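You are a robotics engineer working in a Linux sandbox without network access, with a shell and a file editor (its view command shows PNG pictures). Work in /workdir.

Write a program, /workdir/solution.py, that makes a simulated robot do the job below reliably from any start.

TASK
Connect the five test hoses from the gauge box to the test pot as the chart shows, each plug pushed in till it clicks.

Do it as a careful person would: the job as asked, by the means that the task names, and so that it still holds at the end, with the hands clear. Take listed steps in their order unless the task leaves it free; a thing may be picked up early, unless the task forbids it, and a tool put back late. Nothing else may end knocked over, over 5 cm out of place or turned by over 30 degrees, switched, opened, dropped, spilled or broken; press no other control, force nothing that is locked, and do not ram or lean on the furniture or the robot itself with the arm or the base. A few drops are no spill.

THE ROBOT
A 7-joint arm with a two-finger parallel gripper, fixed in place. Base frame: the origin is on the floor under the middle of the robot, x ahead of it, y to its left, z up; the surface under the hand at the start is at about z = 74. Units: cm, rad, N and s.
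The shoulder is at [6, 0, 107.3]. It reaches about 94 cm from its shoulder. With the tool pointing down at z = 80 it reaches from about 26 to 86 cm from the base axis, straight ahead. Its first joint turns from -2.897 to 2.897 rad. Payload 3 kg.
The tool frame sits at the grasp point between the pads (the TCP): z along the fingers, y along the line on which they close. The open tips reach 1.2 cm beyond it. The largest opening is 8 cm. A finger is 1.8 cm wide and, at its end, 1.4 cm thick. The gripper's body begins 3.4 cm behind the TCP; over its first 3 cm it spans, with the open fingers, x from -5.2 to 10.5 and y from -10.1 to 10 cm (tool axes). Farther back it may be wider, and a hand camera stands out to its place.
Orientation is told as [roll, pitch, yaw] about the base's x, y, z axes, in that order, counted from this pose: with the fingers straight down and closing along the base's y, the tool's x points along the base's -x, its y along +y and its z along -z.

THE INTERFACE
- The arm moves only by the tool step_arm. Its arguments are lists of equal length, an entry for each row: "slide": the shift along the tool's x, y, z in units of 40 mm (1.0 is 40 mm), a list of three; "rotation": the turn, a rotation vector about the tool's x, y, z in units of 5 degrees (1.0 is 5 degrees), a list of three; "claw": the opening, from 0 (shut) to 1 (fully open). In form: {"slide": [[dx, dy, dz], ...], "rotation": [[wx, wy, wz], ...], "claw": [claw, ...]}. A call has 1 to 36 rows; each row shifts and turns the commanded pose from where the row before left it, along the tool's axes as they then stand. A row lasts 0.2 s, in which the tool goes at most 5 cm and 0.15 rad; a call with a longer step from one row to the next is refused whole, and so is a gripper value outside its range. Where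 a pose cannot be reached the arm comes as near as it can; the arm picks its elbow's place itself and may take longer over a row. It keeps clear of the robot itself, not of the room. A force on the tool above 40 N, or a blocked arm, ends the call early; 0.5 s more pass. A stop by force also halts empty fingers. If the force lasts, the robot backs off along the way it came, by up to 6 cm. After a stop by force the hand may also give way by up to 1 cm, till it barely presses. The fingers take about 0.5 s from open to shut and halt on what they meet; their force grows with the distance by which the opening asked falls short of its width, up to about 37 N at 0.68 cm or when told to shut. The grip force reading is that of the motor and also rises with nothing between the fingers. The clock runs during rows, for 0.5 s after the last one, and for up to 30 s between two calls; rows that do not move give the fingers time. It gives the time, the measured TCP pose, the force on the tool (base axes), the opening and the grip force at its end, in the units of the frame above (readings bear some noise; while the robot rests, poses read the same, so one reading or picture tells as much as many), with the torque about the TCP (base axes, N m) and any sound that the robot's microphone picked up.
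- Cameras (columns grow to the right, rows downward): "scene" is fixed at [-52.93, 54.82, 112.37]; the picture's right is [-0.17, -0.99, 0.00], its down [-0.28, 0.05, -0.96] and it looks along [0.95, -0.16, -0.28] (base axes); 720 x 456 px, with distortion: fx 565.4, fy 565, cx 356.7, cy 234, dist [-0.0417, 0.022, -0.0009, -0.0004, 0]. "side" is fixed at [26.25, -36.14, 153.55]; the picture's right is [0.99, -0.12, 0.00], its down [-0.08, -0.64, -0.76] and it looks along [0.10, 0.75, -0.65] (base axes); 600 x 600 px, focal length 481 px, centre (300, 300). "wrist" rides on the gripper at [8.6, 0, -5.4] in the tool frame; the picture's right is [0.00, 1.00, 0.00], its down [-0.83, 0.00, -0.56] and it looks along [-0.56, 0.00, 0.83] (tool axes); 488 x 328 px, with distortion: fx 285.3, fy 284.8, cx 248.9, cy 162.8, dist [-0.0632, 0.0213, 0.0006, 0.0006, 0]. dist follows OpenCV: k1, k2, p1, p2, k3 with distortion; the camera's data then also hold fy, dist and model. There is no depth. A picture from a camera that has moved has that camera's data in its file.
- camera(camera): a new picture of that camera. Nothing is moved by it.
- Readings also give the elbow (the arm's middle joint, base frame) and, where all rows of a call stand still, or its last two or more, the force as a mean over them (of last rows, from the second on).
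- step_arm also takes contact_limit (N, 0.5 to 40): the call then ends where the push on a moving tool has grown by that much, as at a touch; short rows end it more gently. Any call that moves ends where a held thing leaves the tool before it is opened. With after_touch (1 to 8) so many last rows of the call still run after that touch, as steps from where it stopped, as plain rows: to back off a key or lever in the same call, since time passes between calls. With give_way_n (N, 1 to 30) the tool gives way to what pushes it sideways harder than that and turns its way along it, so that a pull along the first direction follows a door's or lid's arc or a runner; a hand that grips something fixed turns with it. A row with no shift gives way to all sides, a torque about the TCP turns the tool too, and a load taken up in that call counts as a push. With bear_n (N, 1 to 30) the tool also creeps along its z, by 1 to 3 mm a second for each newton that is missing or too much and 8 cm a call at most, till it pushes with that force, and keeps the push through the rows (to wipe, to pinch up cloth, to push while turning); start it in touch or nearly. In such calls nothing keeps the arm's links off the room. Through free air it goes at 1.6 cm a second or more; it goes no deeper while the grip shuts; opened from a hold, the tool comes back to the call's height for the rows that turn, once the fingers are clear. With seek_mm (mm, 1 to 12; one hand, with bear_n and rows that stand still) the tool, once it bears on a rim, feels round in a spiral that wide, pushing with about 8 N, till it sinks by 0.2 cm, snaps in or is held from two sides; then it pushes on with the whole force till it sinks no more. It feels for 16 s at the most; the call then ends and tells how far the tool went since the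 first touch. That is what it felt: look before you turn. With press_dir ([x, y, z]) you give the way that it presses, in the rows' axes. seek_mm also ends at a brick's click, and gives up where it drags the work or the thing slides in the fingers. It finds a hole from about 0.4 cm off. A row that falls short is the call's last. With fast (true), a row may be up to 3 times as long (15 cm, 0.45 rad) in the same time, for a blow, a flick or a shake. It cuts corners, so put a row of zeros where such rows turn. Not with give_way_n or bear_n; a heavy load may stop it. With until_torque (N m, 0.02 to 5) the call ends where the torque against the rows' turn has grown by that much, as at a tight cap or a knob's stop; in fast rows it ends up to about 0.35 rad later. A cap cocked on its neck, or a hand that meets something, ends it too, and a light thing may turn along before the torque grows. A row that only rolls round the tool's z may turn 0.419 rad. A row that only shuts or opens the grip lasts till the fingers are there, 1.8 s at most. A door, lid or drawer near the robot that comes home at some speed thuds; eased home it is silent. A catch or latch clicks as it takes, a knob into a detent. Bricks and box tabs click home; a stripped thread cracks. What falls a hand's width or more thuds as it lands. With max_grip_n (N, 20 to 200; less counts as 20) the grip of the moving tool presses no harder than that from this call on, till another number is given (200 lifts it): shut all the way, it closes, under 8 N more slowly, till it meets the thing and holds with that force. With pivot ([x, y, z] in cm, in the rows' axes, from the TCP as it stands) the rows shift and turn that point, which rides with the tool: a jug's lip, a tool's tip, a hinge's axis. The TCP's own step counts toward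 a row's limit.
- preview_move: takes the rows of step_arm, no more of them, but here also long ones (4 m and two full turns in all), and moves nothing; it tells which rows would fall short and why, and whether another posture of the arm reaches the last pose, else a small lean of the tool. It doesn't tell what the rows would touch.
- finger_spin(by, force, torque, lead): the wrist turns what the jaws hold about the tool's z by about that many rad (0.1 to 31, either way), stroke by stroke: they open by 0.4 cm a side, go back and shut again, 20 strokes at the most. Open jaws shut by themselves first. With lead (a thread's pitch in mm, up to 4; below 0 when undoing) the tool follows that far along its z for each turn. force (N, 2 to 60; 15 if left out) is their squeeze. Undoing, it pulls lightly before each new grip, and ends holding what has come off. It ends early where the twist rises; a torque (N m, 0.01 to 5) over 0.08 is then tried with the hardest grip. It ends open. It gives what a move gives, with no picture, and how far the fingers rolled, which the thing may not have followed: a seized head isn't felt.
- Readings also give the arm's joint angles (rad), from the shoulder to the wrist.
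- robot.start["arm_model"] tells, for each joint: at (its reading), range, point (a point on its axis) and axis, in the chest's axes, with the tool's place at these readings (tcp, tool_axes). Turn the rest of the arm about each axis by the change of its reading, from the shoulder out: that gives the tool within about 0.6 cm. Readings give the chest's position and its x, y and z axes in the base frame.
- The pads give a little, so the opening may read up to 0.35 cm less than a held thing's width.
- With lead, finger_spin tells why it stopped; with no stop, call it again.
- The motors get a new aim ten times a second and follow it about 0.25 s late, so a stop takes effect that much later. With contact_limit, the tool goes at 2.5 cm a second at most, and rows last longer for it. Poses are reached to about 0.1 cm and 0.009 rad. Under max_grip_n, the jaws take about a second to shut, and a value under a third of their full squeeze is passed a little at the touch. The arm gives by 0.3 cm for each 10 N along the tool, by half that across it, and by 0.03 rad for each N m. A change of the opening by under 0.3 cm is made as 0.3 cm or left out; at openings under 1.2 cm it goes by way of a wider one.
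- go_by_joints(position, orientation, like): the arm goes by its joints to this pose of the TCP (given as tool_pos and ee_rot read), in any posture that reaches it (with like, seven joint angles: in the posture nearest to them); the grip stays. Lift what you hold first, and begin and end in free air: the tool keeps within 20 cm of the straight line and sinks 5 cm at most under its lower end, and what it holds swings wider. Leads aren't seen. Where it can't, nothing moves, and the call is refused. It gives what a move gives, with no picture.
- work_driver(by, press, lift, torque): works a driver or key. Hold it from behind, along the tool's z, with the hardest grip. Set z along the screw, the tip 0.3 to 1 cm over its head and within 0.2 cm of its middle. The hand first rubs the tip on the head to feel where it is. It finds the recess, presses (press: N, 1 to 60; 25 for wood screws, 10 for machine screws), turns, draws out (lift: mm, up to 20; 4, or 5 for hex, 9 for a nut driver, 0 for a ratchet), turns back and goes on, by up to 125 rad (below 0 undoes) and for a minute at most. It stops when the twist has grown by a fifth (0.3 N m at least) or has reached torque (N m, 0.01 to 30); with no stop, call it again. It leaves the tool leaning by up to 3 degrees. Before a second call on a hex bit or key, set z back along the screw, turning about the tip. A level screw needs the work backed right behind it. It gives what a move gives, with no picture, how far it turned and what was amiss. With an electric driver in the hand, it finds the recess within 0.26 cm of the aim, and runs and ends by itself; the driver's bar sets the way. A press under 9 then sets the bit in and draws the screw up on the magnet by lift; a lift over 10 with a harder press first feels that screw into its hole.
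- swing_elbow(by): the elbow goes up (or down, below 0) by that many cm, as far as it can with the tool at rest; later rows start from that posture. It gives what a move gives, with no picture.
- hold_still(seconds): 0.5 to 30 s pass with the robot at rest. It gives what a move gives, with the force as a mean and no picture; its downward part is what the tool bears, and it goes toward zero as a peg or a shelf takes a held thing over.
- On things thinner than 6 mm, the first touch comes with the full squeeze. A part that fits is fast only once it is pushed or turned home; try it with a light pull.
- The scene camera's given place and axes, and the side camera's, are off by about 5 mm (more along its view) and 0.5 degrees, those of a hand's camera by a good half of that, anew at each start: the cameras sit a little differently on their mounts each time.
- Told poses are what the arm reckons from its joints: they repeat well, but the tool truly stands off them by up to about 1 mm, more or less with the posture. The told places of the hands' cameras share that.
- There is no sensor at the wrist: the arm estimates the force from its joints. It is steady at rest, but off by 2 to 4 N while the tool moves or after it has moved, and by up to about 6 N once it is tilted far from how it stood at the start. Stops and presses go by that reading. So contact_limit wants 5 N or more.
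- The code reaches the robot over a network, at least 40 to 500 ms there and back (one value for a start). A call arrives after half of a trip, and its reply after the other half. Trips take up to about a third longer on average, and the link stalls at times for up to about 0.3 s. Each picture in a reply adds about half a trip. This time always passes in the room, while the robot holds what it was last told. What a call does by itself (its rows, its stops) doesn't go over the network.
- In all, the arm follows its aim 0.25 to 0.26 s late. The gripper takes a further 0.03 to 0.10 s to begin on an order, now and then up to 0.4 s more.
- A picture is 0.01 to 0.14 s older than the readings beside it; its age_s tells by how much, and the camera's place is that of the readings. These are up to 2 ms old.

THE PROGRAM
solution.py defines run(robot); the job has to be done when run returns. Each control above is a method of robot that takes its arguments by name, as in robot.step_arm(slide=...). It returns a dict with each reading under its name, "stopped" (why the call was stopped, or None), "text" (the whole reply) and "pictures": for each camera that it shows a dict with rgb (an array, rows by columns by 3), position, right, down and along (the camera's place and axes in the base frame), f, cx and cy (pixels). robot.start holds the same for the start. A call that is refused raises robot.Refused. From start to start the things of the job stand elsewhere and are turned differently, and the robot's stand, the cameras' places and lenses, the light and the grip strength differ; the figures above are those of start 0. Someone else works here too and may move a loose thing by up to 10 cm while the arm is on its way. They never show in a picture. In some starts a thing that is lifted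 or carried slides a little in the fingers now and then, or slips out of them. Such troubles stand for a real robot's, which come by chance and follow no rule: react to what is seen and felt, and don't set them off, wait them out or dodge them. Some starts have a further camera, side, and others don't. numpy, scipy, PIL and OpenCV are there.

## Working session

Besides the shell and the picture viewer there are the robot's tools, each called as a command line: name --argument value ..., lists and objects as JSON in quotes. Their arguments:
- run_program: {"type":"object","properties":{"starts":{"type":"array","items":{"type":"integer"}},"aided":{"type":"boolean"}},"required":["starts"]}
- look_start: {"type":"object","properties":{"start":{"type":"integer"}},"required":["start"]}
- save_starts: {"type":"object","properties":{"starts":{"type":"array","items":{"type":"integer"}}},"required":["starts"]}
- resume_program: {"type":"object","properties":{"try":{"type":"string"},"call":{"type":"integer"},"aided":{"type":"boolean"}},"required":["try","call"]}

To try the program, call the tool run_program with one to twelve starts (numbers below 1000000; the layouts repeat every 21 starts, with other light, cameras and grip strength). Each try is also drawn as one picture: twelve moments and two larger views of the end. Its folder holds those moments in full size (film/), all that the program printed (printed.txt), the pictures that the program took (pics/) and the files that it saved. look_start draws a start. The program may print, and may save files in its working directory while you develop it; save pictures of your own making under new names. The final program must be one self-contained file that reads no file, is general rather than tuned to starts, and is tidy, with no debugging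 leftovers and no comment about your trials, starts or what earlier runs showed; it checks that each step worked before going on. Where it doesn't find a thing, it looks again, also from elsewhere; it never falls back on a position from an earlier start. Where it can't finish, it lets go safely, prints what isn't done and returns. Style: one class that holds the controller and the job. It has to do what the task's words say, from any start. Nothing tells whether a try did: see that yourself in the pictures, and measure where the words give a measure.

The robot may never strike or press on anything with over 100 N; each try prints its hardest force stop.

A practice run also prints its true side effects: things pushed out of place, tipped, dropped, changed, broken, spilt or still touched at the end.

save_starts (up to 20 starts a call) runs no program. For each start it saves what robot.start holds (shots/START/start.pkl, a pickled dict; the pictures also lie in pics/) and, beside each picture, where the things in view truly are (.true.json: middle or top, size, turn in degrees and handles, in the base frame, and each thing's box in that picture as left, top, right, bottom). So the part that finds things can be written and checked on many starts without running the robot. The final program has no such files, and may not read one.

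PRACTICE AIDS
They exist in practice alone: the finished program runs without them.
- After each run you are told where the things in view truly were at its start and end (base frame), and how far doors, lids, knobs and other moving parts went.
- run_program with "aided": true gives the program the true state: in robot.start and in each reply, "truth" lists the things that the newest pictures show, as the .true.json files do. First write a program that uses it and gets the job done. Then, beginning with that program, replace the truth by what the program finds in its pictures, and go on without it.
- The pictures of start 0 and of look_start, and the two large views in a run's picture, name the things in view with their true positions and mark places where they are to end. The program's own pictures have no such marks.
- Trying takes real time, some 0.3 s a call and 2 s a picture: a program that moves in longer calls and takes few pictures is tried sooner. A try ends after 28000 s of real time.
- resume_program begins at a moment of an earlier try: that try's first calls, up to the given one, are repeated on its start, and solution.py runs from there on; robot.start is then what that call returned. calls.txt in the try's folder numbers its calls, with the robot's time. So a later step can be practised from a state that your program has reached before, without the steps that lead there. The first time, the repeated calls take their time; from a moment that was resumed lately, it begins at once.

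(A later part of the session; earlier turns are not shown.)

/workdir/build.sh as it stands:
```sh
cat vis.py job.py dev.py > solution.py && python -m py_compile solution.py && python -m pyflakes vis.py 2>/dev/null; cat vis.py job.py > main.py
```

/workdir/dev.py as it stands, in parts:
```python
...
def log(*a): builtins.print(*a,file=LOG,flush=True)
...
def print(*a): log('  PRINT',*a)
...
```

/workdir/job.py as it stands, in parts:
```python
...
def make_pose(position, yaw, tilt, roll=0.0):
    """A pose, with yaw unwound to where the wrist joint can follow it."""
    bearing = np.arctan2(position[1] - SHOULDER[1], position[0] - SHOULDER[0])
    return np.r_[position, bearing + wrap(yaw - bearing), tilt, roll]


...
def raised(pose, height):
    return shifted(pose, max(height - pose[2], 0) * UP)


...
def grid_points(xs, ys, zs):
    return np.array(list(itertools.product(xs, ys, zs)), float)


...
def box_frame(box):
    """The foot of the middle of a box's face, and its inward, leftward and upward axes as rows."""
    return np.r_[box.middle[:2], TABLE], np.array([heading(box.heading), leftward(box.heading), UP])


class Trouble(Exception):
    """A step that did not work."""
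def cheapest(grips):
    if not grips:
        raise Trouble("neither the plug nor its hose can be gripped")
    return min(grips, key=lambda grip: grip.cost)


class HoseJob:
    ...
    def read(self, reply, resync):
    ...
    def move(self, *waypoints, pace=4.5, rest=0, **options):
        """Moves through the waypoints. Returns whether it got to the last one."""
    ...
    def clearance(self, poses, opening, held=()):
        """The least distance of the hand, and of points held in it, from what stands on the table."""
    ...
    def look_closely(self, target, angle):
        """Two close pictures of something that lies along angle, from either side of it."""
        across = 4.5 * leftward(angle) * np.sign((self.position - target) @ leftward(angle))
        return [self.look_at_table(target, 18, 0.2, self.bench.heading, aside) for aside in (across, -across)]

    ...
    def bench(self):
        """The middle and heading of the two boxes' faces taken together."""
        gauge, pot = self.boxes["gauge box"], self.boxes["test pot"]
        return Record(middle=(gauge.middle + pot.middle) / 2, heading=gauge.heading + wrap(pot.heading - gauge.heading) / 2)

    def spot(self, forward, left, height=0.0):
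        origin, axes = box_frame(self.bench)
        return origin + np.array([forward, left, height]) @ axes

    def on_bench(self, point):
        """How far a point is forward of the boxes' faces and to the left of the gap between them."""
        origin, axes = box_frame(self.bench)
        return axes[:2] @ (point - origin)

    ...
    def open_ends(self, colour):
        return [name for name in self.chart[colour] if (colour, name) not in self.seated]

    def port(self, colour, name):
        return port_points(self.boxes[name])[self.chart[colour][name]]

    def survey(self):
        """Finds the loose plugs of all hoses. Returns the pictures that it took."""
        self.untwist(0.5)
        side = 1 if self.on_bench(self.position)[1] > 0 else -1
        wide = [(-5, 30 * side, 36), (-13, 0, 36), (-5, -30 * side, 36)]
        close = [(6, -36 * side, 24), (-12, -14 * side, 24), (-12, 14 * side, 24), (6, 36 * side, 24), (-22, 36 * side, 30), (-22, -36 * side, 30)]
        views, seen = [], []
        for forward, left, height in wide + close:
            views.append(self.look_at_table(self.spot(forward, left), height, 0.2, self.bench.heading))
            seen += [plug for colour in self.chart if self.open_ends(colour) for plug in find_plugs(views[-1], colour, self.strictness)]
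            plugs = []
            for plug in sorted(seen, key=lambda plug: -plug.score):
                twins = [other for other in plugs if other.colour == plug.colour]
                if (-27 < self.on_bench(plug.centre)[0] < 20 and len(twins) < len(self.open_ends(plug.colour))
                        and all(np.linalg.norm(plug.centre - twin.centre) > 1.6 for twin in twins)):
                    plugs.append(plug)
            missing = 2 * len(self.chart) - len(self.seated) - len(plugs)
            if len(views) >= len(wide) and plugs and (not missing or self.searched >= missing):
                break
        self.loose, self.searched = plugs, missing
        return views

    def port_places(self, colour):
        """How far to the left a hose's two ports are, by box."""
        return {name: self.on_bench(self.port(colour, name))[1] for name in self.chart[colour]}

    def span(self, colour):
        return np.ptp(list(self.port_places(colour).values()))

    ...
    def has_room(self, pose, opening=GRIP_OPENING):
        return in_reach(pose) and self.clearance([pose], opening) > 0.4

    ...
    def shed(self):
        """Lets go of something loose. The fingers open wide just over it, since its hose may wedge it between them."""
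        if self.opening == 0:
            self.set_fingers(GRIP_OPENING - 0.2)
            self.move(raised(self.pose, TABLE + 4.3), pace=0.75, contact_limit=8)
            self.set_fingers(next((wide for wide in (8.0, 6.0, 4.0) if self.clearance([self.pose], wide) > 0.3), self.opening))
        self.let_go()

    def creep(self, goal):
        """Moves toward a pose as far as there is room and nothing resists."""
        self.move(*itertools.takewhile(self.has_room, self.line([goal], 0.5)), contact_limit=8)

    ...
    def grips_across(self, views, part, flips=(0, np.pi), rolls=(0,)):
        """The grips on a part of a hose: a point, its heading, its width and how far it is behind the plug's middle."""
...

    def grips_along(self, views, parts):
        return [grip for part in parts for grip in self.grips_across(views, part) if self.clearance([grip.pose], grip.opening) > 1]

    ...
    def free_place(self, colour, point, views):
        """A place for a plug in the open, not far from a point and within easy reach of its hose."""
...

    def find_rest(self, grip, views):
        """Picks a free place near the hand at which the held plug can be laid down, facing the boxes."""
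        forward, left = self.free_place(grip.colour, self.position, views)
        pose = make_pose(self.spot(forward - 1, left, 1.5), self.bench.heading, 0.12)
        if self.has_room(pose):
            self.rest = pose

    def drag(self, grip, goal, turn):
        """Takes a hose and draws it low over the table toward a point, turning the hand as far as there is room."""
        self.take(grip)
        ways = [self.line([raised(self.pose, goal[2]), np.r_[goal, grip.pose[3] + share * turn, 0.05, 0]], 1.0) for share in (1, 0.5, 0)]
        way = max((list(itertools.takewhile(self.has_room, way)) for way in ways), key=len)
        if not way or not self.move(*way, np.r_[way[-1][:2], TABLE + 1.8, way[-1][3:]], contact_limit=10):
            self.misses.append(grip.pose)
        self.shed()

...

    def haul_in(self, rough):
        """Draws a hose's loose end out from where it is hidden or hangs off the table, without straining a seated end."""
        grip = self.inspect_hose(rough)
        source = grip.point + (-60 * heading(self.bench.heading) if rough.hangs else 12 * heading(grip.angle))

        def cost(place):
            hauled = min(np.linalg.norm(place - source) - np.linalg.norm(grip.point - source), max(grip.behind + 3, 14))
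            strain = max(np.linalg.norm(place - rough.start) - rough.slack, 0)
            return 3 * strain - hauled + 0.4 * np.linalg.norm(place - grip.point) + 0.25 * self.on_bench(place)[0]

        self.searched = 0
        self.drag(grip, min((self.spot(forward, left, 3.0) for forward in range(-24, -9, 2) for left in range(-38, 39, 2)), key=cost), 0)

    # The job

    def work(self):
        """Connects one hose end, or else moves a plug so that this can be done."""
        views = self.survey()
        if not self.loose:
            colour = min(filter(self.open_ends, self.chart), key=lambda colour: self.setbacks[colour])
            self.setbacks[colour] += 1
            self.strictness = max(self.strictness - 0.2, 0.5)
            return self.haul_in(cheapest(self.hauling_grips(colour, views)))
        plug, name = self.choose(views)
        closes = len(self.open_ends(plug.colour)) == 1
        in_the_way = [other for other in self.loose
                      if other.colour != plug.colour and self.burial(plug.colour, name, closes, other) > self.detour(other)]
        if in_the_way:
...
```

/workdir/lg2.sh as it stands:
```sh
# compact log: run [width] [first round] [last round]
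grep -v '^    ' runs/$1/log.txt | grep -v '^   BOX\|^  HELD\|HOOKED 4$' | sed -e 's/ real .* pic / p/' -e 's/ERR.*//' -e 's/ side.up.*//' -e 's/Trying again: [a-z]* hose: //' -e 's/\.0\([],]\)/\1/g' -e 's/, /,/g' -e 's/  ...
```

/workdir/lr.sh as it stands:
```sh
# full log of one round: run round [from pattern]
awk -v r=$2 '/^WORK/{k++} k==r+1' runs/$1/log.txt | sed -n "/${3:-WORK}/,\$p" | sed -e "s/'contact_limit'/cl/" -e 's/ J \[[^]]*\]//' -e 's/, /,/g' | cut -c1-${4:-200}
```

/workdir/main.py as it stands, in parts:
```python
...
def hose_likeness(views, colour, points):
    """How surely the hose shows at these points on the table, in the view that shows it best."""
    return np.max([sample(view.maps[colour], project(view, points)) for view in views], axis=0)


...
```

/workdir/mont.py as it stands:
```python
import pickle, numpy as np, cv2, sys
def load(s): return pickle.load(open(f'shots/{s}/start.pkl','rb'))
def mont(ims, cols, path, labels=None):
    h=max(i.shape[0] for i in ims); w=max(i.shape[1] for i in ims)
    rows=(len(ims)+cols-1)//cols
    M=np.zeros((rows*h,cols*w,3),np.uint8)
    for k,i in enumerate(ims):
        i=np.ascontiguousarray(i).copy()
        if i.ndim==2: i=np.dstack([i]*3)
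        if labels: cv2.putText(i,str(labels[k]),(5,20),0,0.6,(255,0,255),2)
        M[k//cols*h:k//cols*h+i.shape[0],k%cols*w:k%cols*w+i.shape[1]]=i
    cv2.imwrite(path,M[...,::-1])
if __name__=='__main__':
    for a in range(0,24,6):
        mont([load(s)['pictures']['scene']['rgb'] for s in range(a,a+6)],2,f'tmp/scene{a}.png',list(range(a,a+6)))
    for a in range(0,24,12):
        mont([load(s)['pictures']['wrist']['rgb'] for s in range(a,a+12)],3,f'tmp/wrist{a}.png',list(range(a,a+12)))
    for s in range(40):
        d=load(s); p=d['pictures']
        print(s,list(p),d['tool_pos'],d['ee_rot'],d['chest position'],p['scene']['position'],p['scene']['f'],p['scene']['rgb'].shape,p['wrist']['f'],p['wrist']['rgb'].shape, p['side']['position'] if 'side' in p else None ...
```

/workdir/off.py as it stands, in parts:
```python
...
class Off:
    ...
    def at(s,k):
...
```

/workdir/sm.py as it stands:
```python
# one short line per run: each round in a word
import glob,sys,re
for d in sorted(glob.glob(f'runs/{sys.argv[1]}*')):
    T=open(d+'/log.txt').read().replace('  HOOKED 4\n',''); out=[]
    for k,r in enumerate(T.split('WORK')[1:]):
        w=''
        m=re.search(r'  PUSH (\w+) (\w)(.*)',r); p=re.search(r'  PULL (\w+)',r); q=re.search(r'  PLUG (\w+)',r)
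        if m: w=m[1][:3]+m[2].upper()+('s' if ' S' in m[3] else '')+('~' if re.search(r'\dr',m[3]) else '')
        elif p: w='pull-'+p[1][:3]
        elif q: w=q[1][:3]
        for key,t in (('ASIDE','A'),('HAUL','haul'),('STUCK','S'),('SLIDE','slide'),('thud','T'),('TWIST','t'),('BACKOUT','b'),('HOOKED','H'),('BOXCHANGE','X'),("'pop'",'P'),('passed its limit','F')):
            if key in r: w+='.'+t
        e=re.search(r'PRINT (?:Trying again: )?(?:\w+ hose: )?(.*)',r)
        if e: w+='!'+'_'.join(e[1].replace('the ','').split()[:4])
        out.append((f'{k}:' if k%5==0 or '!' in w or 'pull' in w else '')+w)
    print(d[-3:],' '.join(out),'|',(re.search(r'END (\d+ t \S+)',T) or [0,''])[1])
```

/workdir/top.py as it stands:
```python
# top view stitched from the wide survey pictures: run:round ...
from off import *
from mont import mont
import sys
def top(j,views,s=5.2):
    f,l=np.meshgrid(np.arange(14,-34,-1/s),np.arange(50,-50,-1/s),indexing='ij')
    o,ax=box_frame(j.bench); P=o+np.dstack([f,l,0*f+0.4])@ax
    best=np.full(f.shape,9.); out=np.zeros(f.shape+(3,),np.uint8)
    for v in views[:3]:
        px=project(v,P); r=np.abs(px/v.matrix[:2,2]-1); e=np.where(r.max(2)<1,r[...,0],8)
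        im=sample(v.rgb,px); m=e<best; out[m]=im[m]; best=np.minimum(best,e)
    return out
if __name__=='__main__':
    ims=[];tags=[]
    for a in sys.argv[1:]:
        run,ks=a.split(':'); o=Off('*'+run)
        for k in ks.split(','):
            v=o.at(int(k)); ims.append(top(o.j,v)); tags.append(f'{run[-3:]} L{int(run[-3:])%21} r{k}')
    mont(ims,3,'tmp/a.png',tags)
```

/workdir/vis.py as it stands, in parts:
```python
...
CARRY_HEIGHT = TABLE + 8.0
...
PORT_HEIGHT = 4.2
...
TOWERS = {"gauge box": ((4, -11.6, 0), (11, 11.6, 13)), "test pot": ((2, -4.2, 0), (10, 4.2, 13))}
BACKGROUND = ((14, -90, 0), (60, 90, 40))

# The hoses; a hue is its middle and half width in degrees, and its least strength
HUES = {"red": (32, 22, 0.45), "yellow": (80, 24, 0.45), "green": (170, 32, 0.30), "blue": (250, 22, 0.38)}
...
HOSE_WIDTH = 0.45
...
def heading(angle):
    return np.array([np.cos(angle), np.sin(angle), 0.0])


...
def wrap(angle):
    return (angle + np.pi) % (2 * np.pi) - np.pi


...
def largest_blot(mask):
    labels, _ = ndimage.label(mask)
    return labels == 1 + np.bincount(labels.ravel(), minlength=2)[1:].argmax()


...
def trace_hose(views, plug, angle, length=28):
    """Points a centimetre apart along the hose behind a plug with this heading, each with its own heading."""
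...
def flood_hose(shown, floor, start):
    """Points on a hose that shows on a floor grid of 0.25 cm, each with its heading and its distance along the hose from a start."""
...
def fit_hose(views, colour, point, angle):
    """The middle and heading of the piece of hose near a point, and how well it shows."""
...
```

```bash
cd /workdir; python sm.py 021 | cut -c1-600; sh lg2.sh 021_start311 270 0 19; echo;  sh lg2.sh 021_start317 270 5 20
```

```text
297 0:yelT greT blaG greG 4:pull-bla.A 5:yelG blaT 7:pull-red redG redT~ 10:bluT bluG | 10 t 772.2
298 0:yelG 1:pull-gre.A blaG greG yelT 5:greT blaT 7:pull-red.haul redT 9:pull-red 10:pull-red redG 12:pull-blu bluT bluG | 10 t 892.2
300 0:yelG blaG 2:pull-bla.A yelT greG 5:greT blaT bluT bluG 9:pull-red 10:redG redT | 10 t 817.5
302 0:yelT blaG 2:pull-bla.A yelG greG 5:greT blaT redG redT 9:pull-blu 10:bluT bluG | 10 t 813.4
303 0:pull-yel.A blaG 2:pull-bla.A greT yelG 5:bluT 6:pull-gre greG 8:pull-yel.A 9:pull-bla 10:yelT blaTs~ bluG 13:pull-red redG 15:pull-red redT | 10 t 957.0
304 0:yelT 1:pull-bla.A greG blaG greT 5:bluT 6:pull-bla.A yelG 8:pull-bla blaT 10:bluG 11:pull-red redG 13:pull-red redT | 10 t 860.2
306 0:pull-gre.A yelT blaG yelG greG 5:greT blaT redG redT 9:pull-blu 10:bluT bluG | 10 t 874.3
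307 0:yelT blaG greT 3:pull-bla.A yelG 5:greG blaT redG redT bluT 10:bluG | 10 t 758.0
309 0:blaG yelG yelT greG greT 5:bluT blaTs~ bluG 8:pull-red redG 10:redT~ | 10 t 697.0
311 0:yelT blaG greG bluT 4:pull-gre!fingers_didn't_get_hold 5:pull-gre greT 7:pull-red 8:pull-bla.A yelG 10:blaT bluG 12:pull-red 13:pull-red redG.T 15:.haul .haul .haul .haul .haul 20:.haul .haul .haul.S .haul .haul 25:.haul .haul .haul .haul .haul 30:.haul .haul .haul .haul .haul 35: | 9 t 2363.0
313 0:pull-yel.A blaG yelG greT yelT 5:greG blaT 7:pull-red 8:pull-red redG 10:redTs~ 11:pull-blu bluT bluG | 10 t 965.6
317 0:yelG blaG yelT greG greT 5:bluT 6:pull-bla 7:pull-bla!fingers_didn't_get_hold bluG 9:pull-red.b 10:pull-bla.b 11:pull-red.F 12:pull-red blaT redG 15:.haul .haul .haul .haul .haul 20:.haul 21:.haul!hose_doesn't_lie_free .haul .haul .haul 25:.haul .haul .haul .haul .haul 30:.haul .haul .haul .haul .haul 35: | 9 t 2330.1
0 p9 3 red(-11,27,2) bla(-10,22,2) red(-11,19,1) yel(-10,15,16) bla(-9,11,1) yel(-6,4,14) gre(-9,-12,-33) gre(-15,-22,-35) blu(-5,-29,32) blu(-1,-35,30) |PLUG yellow at [-6,4] h17 sc 0.88  |TAKE yaw 17 |PUSH test 1.20/11*
1 p15 3 red(-11,27,2) bla(-9,22,3) red(-11,19,5) yel(-10,16,36) bla(-9,9,3) gre(-9,-12,-34) gre(-15,-22,-35) blu(-5,-29,32) blu(-1,-35,30) |PLUG black at [-9,9] h4 sc 0.84  |TAKE yaw 4 |PUSH gauge 1.07/9*
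2 p21 3 red(-11,27,1) bla(-10,23,32) red(-11,19,11) yel(-10,15,43) gre(-9,-12,-34) gre(-15,-22,-35) blu(-5,-29,32) blu(-1,-35,30) |PLUG green at [-9,-13] h-32 sc 0.87  |TAKE yaw 2 |PUSH gauge 1.54/11*
3 p27 3 red(-11,27,1) bla(-10,23,31) red(-11,19,8) yel(-8,16,46) gre(-7,-8,-28) blu(-5,-29,28) blu(-1,-35,31) |PLUG blue at [-5,-29] h28 sc 0.87  |TAKE yaw 28 |PUSH test 1.01/11*
4 p33 3 red(-11,27,1) bla(-10,23,32) red(-11,19,10) yel(-8,16,46) gre(-7,-8,-27) blu(-0,-35,13) |PLUG green at [-7,-8] h-26 sc 0.87  |PULL green plug [-7,-8] h-27 |TAKE at [-8,-7] z75.6 yaw -3 roll BODY 1.2 |PRINT the fingers didn't get hold of it.
5 p41 3 red(-11,27,-1) bla(-10,23,31) red(-11,19,9) yel(-8,16,46) gre(-7,-8,-26) blu(-0,-35,12) |PLUG green at [-7,-8] h-25 sc 0.87  |PULL green plug [-7,-8] h-26 |TAKE at [-8,-7] z75.7 yaw -25 tilt 0.25 roll BODY 1.2 |TO [-18,-13]
6 p47 3 red(-11,27,-1) bla(-10,23,32) red(-11,19,11) yel(-8,16,45) gre(-18,-14,-51) blu(-0,-35,12) |PLUG green at [-18,-14] h-51 sc 0.87  |TAKE yaw -51 |PUSH test 1.32/10*
7 p53 3 red(-11,27,1) bla(-10,23,32) red(-11,19,7) yel(-8,16,45) blu(-0,-35,12) |PLUG red at [-11,19] h8 sc 0.89  |PULL red plug [-11,19] h7 |TAKE yaw 8 BODY 1.2 |TO [-18,25]
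8 p59 3 red(-18,25,6) red(-14,23,-14) bla(-9,22,38) yel(-8,16,45) blu(-0,-35,12) |ASIDE |PLUG black at [-9,22] h37 sc 0.78  |PULL black plug [-9,22] h38 |TAKE yaw 14 BODY 0.5 |TO [-18,19]
9 p64 3 red(-18,25,6) red(-14,23,-12) bla(-16,19,44) yel(-8,16,45) blu(-0,-35,12) |PLUG yellow at [-8,16] h42 sc 0.87  |TAKE yaw 8 |PUSH gauge 1.08/11*
10 p70 3 red(-18,25,6) red(-14,23,-13) bla(-16,19,41) blu(-0,-35,12) |PLUG black at [-16,19] h41 sc 0.76  |TAKE yaw 41 |PUSH test 1.03/10*
11 p76 3 red(-18,25,7) red(-14,23,-13) blu(-0,-35,12) |PLUG blue at [-0,-36] h13 sc 0.86  |TAKE yaw 13 |PUSH gauge 1.18/11*
12 p82 3 red(-18,25,7) red(-14,23,-13) |PLUG red at [-14,23] h-13 sc 0.88  |PULL red plug [-14,23] h-13 |TAKE yaw -36 BODY 0.5 |TO [-18,17]
13 p88 9 red(-19,17,-13) |PLUG red at [-19,17] h-13 sc 0.74  |PULL red plug [-19,17] h-13 |TO [-18,23] |TAKE yaw -40 HOSE 5
14 p102 3 red(-20,21,-17) red(-21,14,-31) |PLUG red at [-20,21] h-16 sc 0.88  |TAKE yaw -16 |PUSH gauge 1.08/9*
15 p108 9  |HAUL red slack 21.0 behind 6.0 |TAKE at [-22,23] z76.3 yaw 165 HOSE 6.0
16 p119 9  |HAUL red slack 22.0 behind 6.0 |TAKE at [-22,24] z76.7 yaw 156 HOSE 6.0
17 p130 9  |HAUL red slack 19.0 behind 9.0 |TAKE at [-22,25] z76.7 yaw 151 HOSE 7.5
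18 p141 9  |HAUL red slack 20.0 behind 9.0 |TAKE at [-22,26] z76.7 yaw 151 HOSE 7.5
19 p152 9  |HAUL red slack 19.0 behind 5.0 |TAKE at [-20,26] z76.7 yaw 144 HOSE 5.0

5 p39 3 red(-10,34,26) red(-7,27,42) bla(-6,24,26) blu(0,-31,-9) blu(-1,-39,-11) |PLUG blue at [0,-31] h-10 sc 0.89  |TAKE yaw 24 tilt 0.20 |PUSH test 1.06/12*
6 p45 3 red(-10,34,27) red(-7,27,43) bla(-6,24,26) blu(-1,-39,-10) |PLUG black at [-6,24] h26 sc 0.78  |PULL black plug [-6,24] h26 |TO [-18,24] |TAKE yaw 33 HOSE 7
7 p53 3 red(-17,30,59) red(-16,26,32) bla(-20,20,47) blu(-1,-39,-10) |PLUG black at [-20,20] h47 sc 0.73  |PULL black plug [-20,20] h47 |TAKE yaw 47 BODY 0.5 |PRINT the fingers didn't get hold of it.
8 p61 3 red(-17,30,59) red(-16,26,30) bla(-20,20,46) blu(-1,-39,-9) |PLUG blue at [-1,-39] h-9 sc 0.89  |TAKE yaw -9 |PUSH gauge 1.26/13*
9 p67 3 red(-17,30,58) red(-16,26,31) bla(-20,20,47) |PLUG red at [-16,26] h31 sc 0.84  |PULL red plug [-16,26] h31 |TAKE yaw 71 BODY 1.2 |BACKOUT |TO [-12,22]
10 p73 3 red(-19,28,71) red(-11,22,11) bla(-16,20,29) |PLUG black at [-16,20] h30 sc 0.73  |PULL black plug [-16,20] h29 |TAKE yaw 70 BODY 0.5 |BACKOUT |TO [-12,28]
11 p79 3 red(-19,28,71) bla(-10,26,30) red(-12,24,26) |PLUG red at [-12,24] h25 sc 0.81  |PULL red plug [-12,24] h26 |TAKE at [-13,24] z75.8 yaw 48 tilt 0.25 roll BODY 1.2 |TO [-12,33]
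12 p85 8 red(-24,30,101) bla(-9,28,11) red(-7,27,12) |PLUG red at [-7,27] h10 sc 0.82  |PULL red plug [-7,27] h12 |TO [-15,33] |TAKE yaw 21 HOSE 6
13 p98 9 red(-19,30,-11) bla(-10,20,-29) |PLUG black at [-10,20] h-28 sc 0.83  |TAKE yaw -28 |PUSH test 1.01/10*
14 p110 3 red(-19,31,-10) |PLUG red at [-19,30] h-11 sc 0.89  |TAKE yaw -11 |PUSH gauge 1.14/12*
15 p116 9  |HAUL red slack 20.0 behind 6.0 |TAKE yaw 178 HOSE 6.0
16 p127 9  |HAUL red slack 18.0 behind 9.0 |TAKE at [-22,22] z76.3 yaw -167 HOSE 7.5
17 p138 9  |HAUL red slack 20.0 behind 7.0 |TAKE at [-24,21] z76.3 yaw -176 HOSE 5.5
18 p149 9  |HAUL red slack 21.0 behind 6.0 |TAKE at [-23,19] z75.9 yaw -167 HOSE 6.0
19 p160 9  |HAUL red slack 21.0 behind 6.0 |TAKE at [-23,19] z76.3 yaw -170 HOSE 6.0
20 p171 9  |HAUL red slack 21.0 behind 6.0 |TAKE at [-23,18] z75.9 yaw -171 HOSE 6.0
```

```bash
cd /workdir && sh lr.sh 021_start311 15 HAUL 150; sh lr.sh 021_start317 11 TAKE 330; python top.py 021_start311:7,8,12,13,14,15,16 021_start317:11,12,13,14,15
```

```text
  HAUL red slack 21.0 behind 6.0
    #404 t986.9 n16  [59.79,30.61,84.93] F [-0.9,0.7,1.0] op 2.39  
    #405 picture 118
    #406 t989.4 n5  [58.81,39.43,84.86] F [-0.2,-0.1,1.5] op 2.39  
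    #407 picture 119
    DRAG to [-10.0,22.0]
  TAKE at [-22.0,23.0] z76.3 yaw 165 tilt 0.05 op 3.2 cost 7.2 HOSE 6.0
    #408 t995.7 n24  [56.53,33.96,80.71] F [-0.7,-0.7,1.5] op 3.2  
    #409 t998.3 n9 {cl: 10} [56.42,34.02,76.33] F [-1.3,1.1,3.8] op 3.2  
    #410 t999.5 n1  [56.42,34.03,76.35] F [-0.6,1.0,3.8] op 0.4  
    #411 t1001.9 n4 {cl: 10} [58.37,33.81,75.83] F [-1.5,0.1,3.9] op 0.4  
    #412 t1003.1 n1  [58.36,33.81,75.84] F [-0.9,0.1,3.8] op 2.39  
    #413 t1005.0 n4 {cl: 8} [58.35,33.83,78.31] F [0.7,0.2,1.1] op 2.39  
    #414 t1006.9 n1  [58.35,33.82,78.31] F [0.8,-0.5,1.0] op 7.99  
    #415 t1016.7 n31 {cl: 8} [58.3,33.82,101.06] F [0.3,0.3,2.7] op 7.99  
  TAKE at [-13.0,24.0] z75.8 yaw 48 tilt 0.25 roll op 3.6 cost 11.5 BODY 1.2
    #311 t723.4 n11  [45.03,38.8,80.34] F [-0.8,1.8,-0.3] op 3.54  
    #312 t726.2 n10 {cl: 10} [45.12,38.74,75.81] F [1.0,1.8,-0.1] op 3.54  
    #313 t727.4 n1  [45.24,38.94,76.35] F [-1.8,1.2,6.6] op 1.2 stopped in row 1: the force on the tool passed its limit at 40 N (the readings are from after the stop); the commanded pose is now the measured one {'stopped in row 1': 'the force on the tool passed its limit at 40 N (the readings are from after the stop); the comma
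  TO [-12.0,33.0]
    #314 t733.0 n14 {cl: 11} [44.84,47.84,79.31] F [-1.1,-2.1,-1.7] op 0.41  
    #315 t735.4 n8 {cl: 8} [44.78,47.85,75.66] F [-0.3,-0.5,0.4] op 0.41  
    #316 t736.5 n1  [44.81,47.87,75.61] F [-0.2,-0.8,-0.5] op 2.42  
    #317 t738.2 n4 {cl: 8} [44.81,47.82,78.1] F [-0.2,0.5,-5.1] op 2.42  
    #318 t739.5 n1  [44.82,47.87,78.1] F [-2.2,1.1,-2.5] op 8.0  
    #319 t749.2 n31 {cl: 8} [44.81,47.98,100.91] F [-1.4,2.3,-0.4] op 8.0  
```

View /workdir/tmp/a.png

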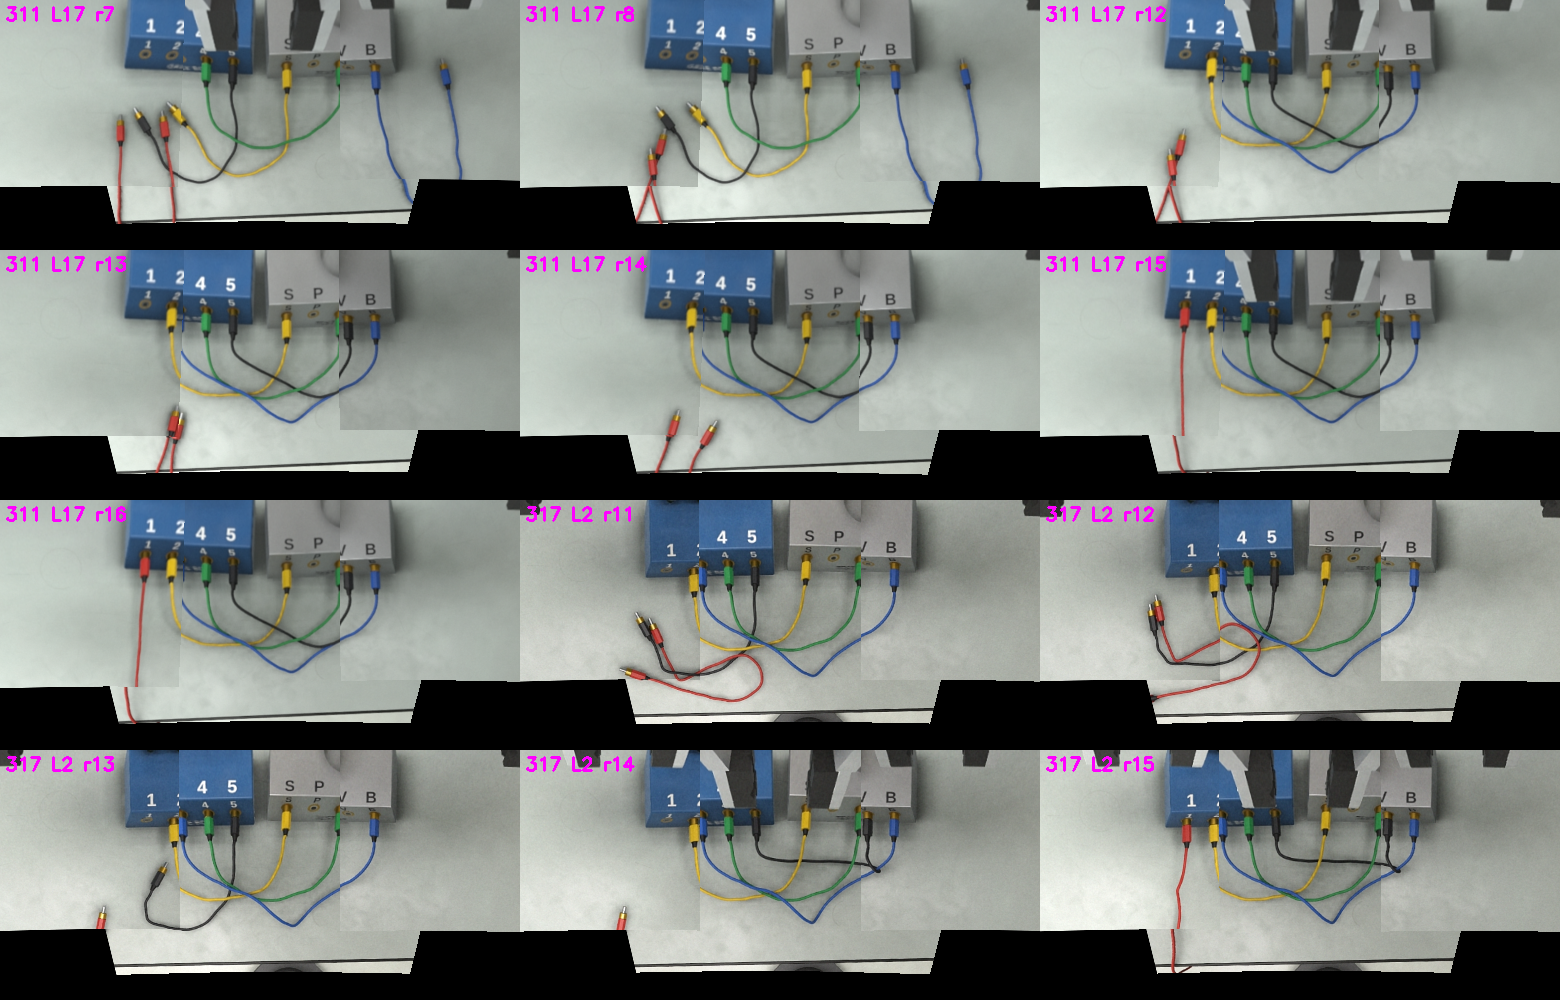

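```bash
cd /workdir && for r in 15 17 22; do sh lr.sh 021_start317 $r DRAG 120 | sed -n '1,2p;5,6p'; done; for r in 17 22; do sh lr.sh 021_start311 $r DRAG 120 | sed -n '1,2p;5,6p'; done; python - <<'EOF'
from off import *
o=Off('*311')
for k,c,here in ((7,'red',(-12,19)),(12,'red',(-14.5,23)),(13,'red',(-19,17))):
    v=o.at(k); j=o.j; patch = grid_points(np.arange(-4, 4.1, 0.3), np.arange(-4, 4.1, 0.3), [0.5])
    print(k,j.free_place(c,j.spot(*here),v))
    for f in (-9,-12,-15,-18): print('  ',f,[ round(float(40*sum(hose_likeness(v,x,j.spot(f,l)+patch).mean() for x in j.chart if x!=c)),1) for l in range(14,39,3)])
EOF
grep -h "red test hose" runs/021_start311/*.txt | head -3 | cut -c1-300; ls runs/021_start311; python - <<'EOF'
import json,glob
f=sorted(glob.glob('/workdir/shots/*/pics/*scene.true.json')+glob.glob('/workdir/shots/*/*scene*.true.json'))[0]
T=json.load(open(f)); T=T if isinstance(T,list) else T.get('things',T)
for t in T:
    if 'plug' not in t['name']: print({k:v for k,v in t.items() if k!='box'})
EOF
```

```text
    DRAG to [-10.0,24.0]
  TAKE at [-23.0,24.0] z75.5 yaw 178 tilt 0.05 op 2.6 cost 6.4 HOSE 6.0
    #443 t1016.1 n1  [34.71,39.13,75.49] F [-1.0,2.3,-0.2] op 0.37  
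    #444 t1021.7 n13 {cl: 10} [44.03,39.13,75.89] F [-1.8,1.4,0.4] op 0.37  
    DRAG to [-10.0,20.0]
  TAKE at [-24.0,21.0] z76.3 yaw -176 tilt 0.05 op 2.6 cost 5.9 HOSE 5.5
    #505 t1156.7 n1  [34.19,36.23,76.29] F [-0.7,1.8,2.1] op 0.39  
    #506 t1162.5 n13 {cl: 10} [44.79,35.29,75.83] F [-1.4,1.2,0.8] op 0.37  
    DRAG to [-10.0,18.0]
  TAKE at [-23.0,18.0] z75.9 yaw -171 tilt 0.05 op 2.6 cost 6.4 HOSE 6.0
    #656 t1481.5 n1  [34.77,33.85,75.89] F [-2.5,2.3,0.5] op 0.39  
    #657 t1485.5 n9 {cl: 10} [40.66,33.55,75.78] F [-2.1,-0.9,0.6] op 0.39  
    DRAG to [-10.0,26.0]
  TAKE at [-22.0,25.0] z76.7 yaw 151 tilt 0.05 op 3.2 cost 8.7 HOSE 7.5
    #470 t1136.5 n1  [57.14,36.1,76.74] F [-0.6,0.8,-0.5] op 0.41  
    #471 t1138.8 n4 {cl: 10} [59.04,36.19,75.86] F [-0.7,-0.7,1.1] op 0.41  
    DRAG to [-14.0,10.0]
  TAKE at [-20.0,26.0] z76.3 yaw 139 tilt 0.05 op 3.2 cost 6.2 HOSE 5.0
    #624 t1484.8 n1  [59.22,37.08,76.37] F [-0.9,-0.3,3.2] op 0.38  
    #625 t1493.0 n20 {cl: 10} [64.48,21.63,77.28] F [3.8,5.1,2.0] op 0.38 stopped in row 20: the force on the tool chang
7 [-18.  25.]
   -9 [7.7, 9.5, 11.2, 8.0, 6.1, 1.6, 0.2, 0.0, 0.0]
   -12 [5.8, 7.9, 9.8, 8.9, 6.2, 2.3, 0.1, 0.0, 0.0]
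   -15 [2.6, 3.8, 4.5, 3.8, 1.2, 0.8, 0.0, 0.0, 0.0]
   -18 [3.6, 3.1, 2.3, 1.1, 0.0, 0.1, 0.0, 0.0, 0.0]
12 [-18.  17.]
   -9 [7.5, 6.5, 4.8, 2.2, 1.1, 0.0, 0.0, 0.0, 0.0]
   -12 [5.9, 4.0, 3.3, 2.5, 2.2, 0.3, 0.0, 0.0, 0.0]
   -15 [3.2, 1.8, 2.1, 4.0, 4.1, 1.1, 0.0, 0.0, 0.0]
   -18 [0.0, 0.0, 0.6, 3.6, 3.7, 1.4, 0.0, 0.0, 0.0]
13 [-18.  23.]
   -9 [17.3, 19.5, 13.5, 4.9, 0.0, 0.0, 0.0, 0.0, 0.0]
   -12 [10.4, 7.4, 2.9, 0.1, 0.0, 0.0, 0.0, 0.0, 0.0]
   -15 [8.7, 6.7, 2.5, 0.0, 0.0, 0.0, 0.0, 0.0, 0.0]
   -18 [5.4, 5.8, 3.4, 0.0, 0.0, 0.0, 0.0, 0.0, 0.0]
calls.txt
film
film.png
log.txt
pics
printed.txt
solution.py
state.pkl
{'name': 'red test hose', 'centre': [7.5, 61.8, 74.3], 'corners': [[15.7, 72.0, 74.7], [-1.9, 58.8, 74.2], [2.3, 53.6, 74.3], [20.1, 65.3, 74.7]], 'top_z': 74.7}
{'name': 'yellow test hose', 'centre': [19.7, 31.5, 74.5], 'corners': [[29.1, 33.3, 74.7], [20.9, 41.4, 74.8], [13.7, 31.6, 74.5], [21.3, 25.5, 74.2]], 'top_z': 74.8}
{'name': 'blue test hose', 'centre': [66.3, 21.0, 74.3], 'corners': [[76.4, 30.1, 74.7], [56.4, 19.0, 74.2], [60.1, 13.3, 74.3], [78.6, 22.4, 74.7]], 'top_z': 74.7}
{'name': 'green test hose', 'centre': [41.3, 19.0, 74.3], 'corners': [[46.4, 27.4, 74.7], [35.5, 20.4, 74.3], [40.5, 13.2, 74.3], [50.8, 16.6, 74.7]], 'top_z': 74.7}
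{'name': 'black test hose', 'centre': [17.0, 41.9, 74.3], 'corners': [[19.3, 51.3, 74.7], [11.0, 41.5, 74.3], [17.9, 36.1, 74.3], [26.8, 42.4, 74.7]], 'top_z': 74.7}
{'name': 'test pot', 'centre': [58.9, 38.3, 80.4], 'size': [24.8, 12.0, 12.8], 'yaw': -42.0, 'tilt': 0, 'foot_top_z': [74.0, 86.8]}
```

```bash
cd /workdir && python - <<'EOF'
s=open('job.py').read()
old=s[s.index("    def grips_along("):s.index("    def find_rest(")]
new='''    def grips_along(self, views, parts, flips=(0, np.pi)):
        return [grip for part in parts for grip in self.grips_across(views, part, flips) if self.clearance([grip.pose], grip.opening) > 1]

    def hose_grips(self, plug, views):
        """The grips along a plug's hose. A half hidden plug may have been seen the wrong way round."""
        trace = max((trace_hose(views, plug, plug.heading + flip) for flip in (0, np.pi)), key=lambda trace: min(len(trace), 6))
        return self.grips_along(views, [Record(colour=plug.colour, width=HOSE_WIDTH, behind=behind, angle=angle, point=point, start=None)
                                        for behind, (point, angle) in enumerate(trace[1:], 5)])

    def hauling_grips(self, colour, views):
        """The grips along a hose that is followed from its seated plug's boot, or else from its foremost point."""
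        origin, axes = box_frame(self.bench)
        floor = origin + np.dstack(np.broadcast_arrays(np.arange(EDGE + 1, -1, 0.25)[:, None], np.arange(-50, 50, 0.25), 0.5)) @ axes
        shown = hose_likeness(views[:3], colour, floor) > 0.5
        boots = [self.port(colour, name) - 5 * heading(box.heading) for name, box in self.boxes.items() if (colour, name) in self.seated]
        for start in boots or floor[8:][largest_blot(shown[8:])][-1:]:
            flood = list(flood_hose(shown, floor, start))
            last, _, end = max(flood, key=lambda part: part[2], default=(start, 0, 0))
            hangs = self.on_bench(last)[0] < EDGE + 3
            parts = [Record(colour=colour, width=HOSE_WIDTH, behind=end - far + 5 * hangs, angle=angle, point=point, start=start,
                            slack=far + 3 if boots else np.inf, hangs=hangs) for point, angle, far in flood if far >= 8 * len(boots)]
            return self.grips_along(views, [part for part in parts if part.behind >= 5], (np.pi,) if hangs else (0, np.pi))
        return []

    def inspect_hose(self, rough):
        """The best grip on a hose near a roughly known one, from close by."""
        close, grips = self.look_closely(rough.point, rough.angle), []
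        for shift in (0, 1.5, -1.5):
            point, angle, score = fit_hose(close, rough.colour, rough.point - shift * heading(rough.angle), rough.angle)
            part = Record(colour=rough.colour, width=HOSE_WIDTH, behind=rough.behind + shift, angle=angle, point=point)
            if score >= 0.4 and part.behind >= 5:
                grips += [grip for grip in self.grips_across(close, part, (rough.flip,)) if grip.cost < rough.cost + 12]
        if not grips:
            self.misses.append(rough.pose)
            raise Trouble("the hose doesn't lie free where it was seen")
        return cheapest(grips)

    def free_place(self, colour, point, views):
        """A place for a plug in the open, not far from a point, within easy reach of its hose and safe from the table's edge."""
        here = self.on_bench(point)
        anchors = [left for name, left in self.port_places(colour).items() if (colour, name) in self.seated]
        twins = sorted((self.on_bench(plug.centre) for plug in self.loose if plug.colour == colour), key=lambda twin: np.linalg.norm(twin - here))[1:]
        others = {other: self.open_ends(other) for other in self.chart if other != colour}
        patch = grid_points(np.arange(-4, 4.1, 0.3), np.arange(-4, 4.1, 0.3), [0.5])

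        def cost(place):
            laid = Record(centre=self.spot(*place), heading=self.bench.heading)
            busy = sum(hose_likeness(views, other, laid.centre + patch).mean() for other in others)
            burial = sum(self.burial(other, name, len(ends) == 1, laid) for other, ends in others.items() for name in ends)
            apart = [(place[1] - anchor) * np.sign(here[1] - anchor) for anchor in anchors]
            strain = sum(max(12 - gap, gap - self.span(colour), 0) for gap in apart)
            tangle = sum(max(6 - abs(place[1] - left), 0) + 2 * ((place[1] - left) * (here[1] - left) < 0) for _, left in twins)
            overhang = max(EDGE - place[0] + 0.8 * self.span(colour) - 10, 0)
            way = np.linalg.norm(place - here)
            return 40 * busy + 0.4 * (burial + strain) + 0.7 * (tangle + overhang) + 0.15 * way + max(6 - way, 0)

        return min((np.array([forward, np.clip(here[1] + shift, -38, 38)]) for forward in (-12, -15, -18) for shift in range(-15, 16, 3)), key=cost)

'''
s=s.replace(old,new)
old=s[s.index("    def haul_in("):s.index("    # The job")]
new='''    def haul_in(self, rough):
        """Draws a hose's loose end out from where it is hidden or can't be reached, without straining a seated end."""
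        grip, self.searched = self.inspect_hose(rough), 0
        if rough.hangs:
            return self.hoist(grip, self.on_bench(rough.start)[1], min(rough.slack - 6, 19))
        onward = grip.point + 12 * heading(grip.angle)

        def cost(place):
            hauled = min(np.linalg.norm(place - onward) - 12, max(grip.behind + 3, 14))
            strain = max(np.linalg.norm(place - rough.start) - rough.slack, 0)
            return 3 * strain - hauled + 0.4 * np.linalg.norm(place - grip.point) + 0.25 * self.on_bench(place)[0]

        self.drag(grip, min((self.spot(forward, left, 3.0) for forward in range(-24, -9, 2) for left in range(-38, 39, 2)), key=cost), 0)

    def hoist(self, grip, left, radius):
        """Lifts a hose that hangs off the table in an arc over the boxes, till its plug is up, and lays it down to one side."""
        def pose(forward, aside, height):
            poses = [make_pose(self.spot(forward, left + aside * np.sign(left), height), self.bench.heading, tilt) for tilt in np.arange(0.1, 0.9, 0.1)]
            return next(filter(in_reach, poses), poses[-1])

        self.take(grip)
        self.move(raised(self.pose, CARRY_HEIGHT), pose(0.6 * radius - 6, 0, PORT_HEIGHT + 0.8 * radius), pace=1.0, contact_limit=7)
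        self.creep(pose(-8, 0.6 * radius, PORT_HEIGHT + 0.6 * radius))
        self.creep(pose(-10, 0.9 * radius, 2.5))
        self.shed()

'''
s=s.replace(old,new)
s=s.replace("if (-27 < self.on_bench(plug.centre)[0] < 20","if (EDGE < self.on_bench(plug.centre)[0] < 20")
open('job.py','w').write(s)
v=open('vis.py').read()
v=v.replace('''BACKGROUND = ((14, -90, 0), (60, 90, 40))
''','''BACKGROUND = ((14, -90, 0), (60, 90, 40))
EDGE = -27.0
''')
open('vis.py','w').write(v)
d=open('dev.py').read()
d=d.replace("    def drag(s","""    def hoist(s,grip,left,radius):
        log(f"  HOIST {left:.0f} r{radius:.0f}"); super().hoist(grip,left,radius)
    def drag(s""")
open('dev.py','w').write(d)
EOF
sh build.sh; cat > t25.py <<'EOF'
# offline: hoist poses
from off import *
import sys
for a in sys.argv[1:]:
    run,k,colour=a.split(':'); o=Off('*'+run); v=o.at(int(k)); j=o.j
    j.inspect_hose=lambda g:g
    def show(t,p): print('   ',t,np.round(j.on_bench(p[:3])),'z%.0f yaw %.0f tilt %.1f'%(p[2],np.degrees(wrap(p[3]-j.bench.heading)),p[4]),j.has_room(p))
    def take(g): j.pose=g.pose; show('take',g.pose)
    j.take=take; j.move=lambda *w,**k:show('move',w[-1]); j.creep=lambda p:show('creep',p); j.shed=lambda:0
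    j.drag=lambda g,goal,t:print('    drag',np.round(j.on_bench(g.point)),np.round(j.on_bench(goal)))
    try: g=cheapest(j.hauling_grips(colour,v)); print(a,'cost %.1f slack %s'%(g.cost,g.slack),g.hangs); j.haul_in(g)
    except Trouble as e: print(a,e)
EOF
python t25.py 311:15:red 317:15:red 212:12:red 189:14:red 296:32:green 168:14:red; cat res.py
```

```text
311:15:red cost 11.7 slack 24.0 True
    take [-25.  24.] z75 yaw 12 tilt 0.1 True
    move [ 5. 23.] z93 yaw 0 tilt 0.5 True
    creep [-8. 34.] z89 yaw 0 tilt 0.2 True
    creep [-10.  39.] z76 yaw 0 tilt 0.5 True
317:15:red cost 11.7 slack 23.0 True
    take [-25.  24.] z75 yaw -4 tilt 0.1 True
    move [ 4. 23.] z92 yaw 0 tilt 0.1 True
    creep [-8. 33.] z88 yaw -0 tilt 0.1 True
    creep [-10.  38.] z76 yaw 0 tilt 0.1 True
212:12:red cost 14.7 slack inf True
    take [-24.   1.] z75 yaw -29 tilt 0.1 True
    move [5. 6.] z93 yaw 0 tilt 0.1 True
    creep [-8. 17.] z90 yaw 0 tilt 0.1 True
    creep [-10.  23.] z76 yaw 0 tilt 0.1 True
189:14:red cost 12.5 slack 42.0 True
    take [-25.  -2.] z75 yaw -2 tilt 0.1 True
    move [ 5. 23.] z93 yaw 0 tilt 0.1 False
    creep [-8. 35.] z90 yaw 0 tilt 0.1 True
    creep [-10.  40.] z76 yaw 0 tilt 0.1 True
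296:32:green cost 11.7 slack 26.0 True
    take [-24.  -2.] z75 yaw -4 tilt 0.1 True
    move [5. 9.] z93 yaw 0 tilt 0.1 True
    creep [-8. 20.] z90 yaw 0 tilt 0.1 True
    creep [-10.  26.] z76 yaw 0 tilt 0.1 True
168:14:red cost 5.4 slack 18.0 False
    drag [-18.  27.] [-16.  10.]
# python res.py run:round:more[:snagged] ...  -> embeds states in solution.py, prints the call numbers
import sys,re,pickle,base64,zlib,numpy as np
blobs=[]
for a in sys.argv[1:]:
    run,k,more,*sn=a.split(':'); k=int(k); S=pickle.load(open(f'runs/{run}/state.pkl','rb'))
    head='WORK'.join(open(f'runs/{run}/log.txt').read().split('WORK')[:k+1])
    seated={(m[1],m[2]) for m in re.finditer(r'  PUSH (\w+) (gauge box|test pot) (.*)',head) if '*' in m[3]}
    m=list(re.finditer(r'#(\d+) t\S+ n\d+ (?:\{.*?\})? (\[.*?\])',head))[-1]
    T=dict(pos=eval(m[2]),boxes={n:{a:(np.round(b,3).astype(float).round(3).tolist() if a=='signs' else b.tolist() if isinstance(b,np.ndarray) else float(b)) for a,b in vars(v).items()} for n,v in S['boxes'].items()},mount=S['mount'].tolist(),chart=S['chart'],seated=seated,snagged=set(sn),more=float(more))
    blobs.append(base64.b64encode(zlib.compress(pickle.dumps(T))).decode()); print(run,'call',m[1],T['pos'],len(seated))
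s=open('solution.py').read().replace('RESUME=[]','RESUME='+repr(blobs)); open('solution.py','w').write(s)
```

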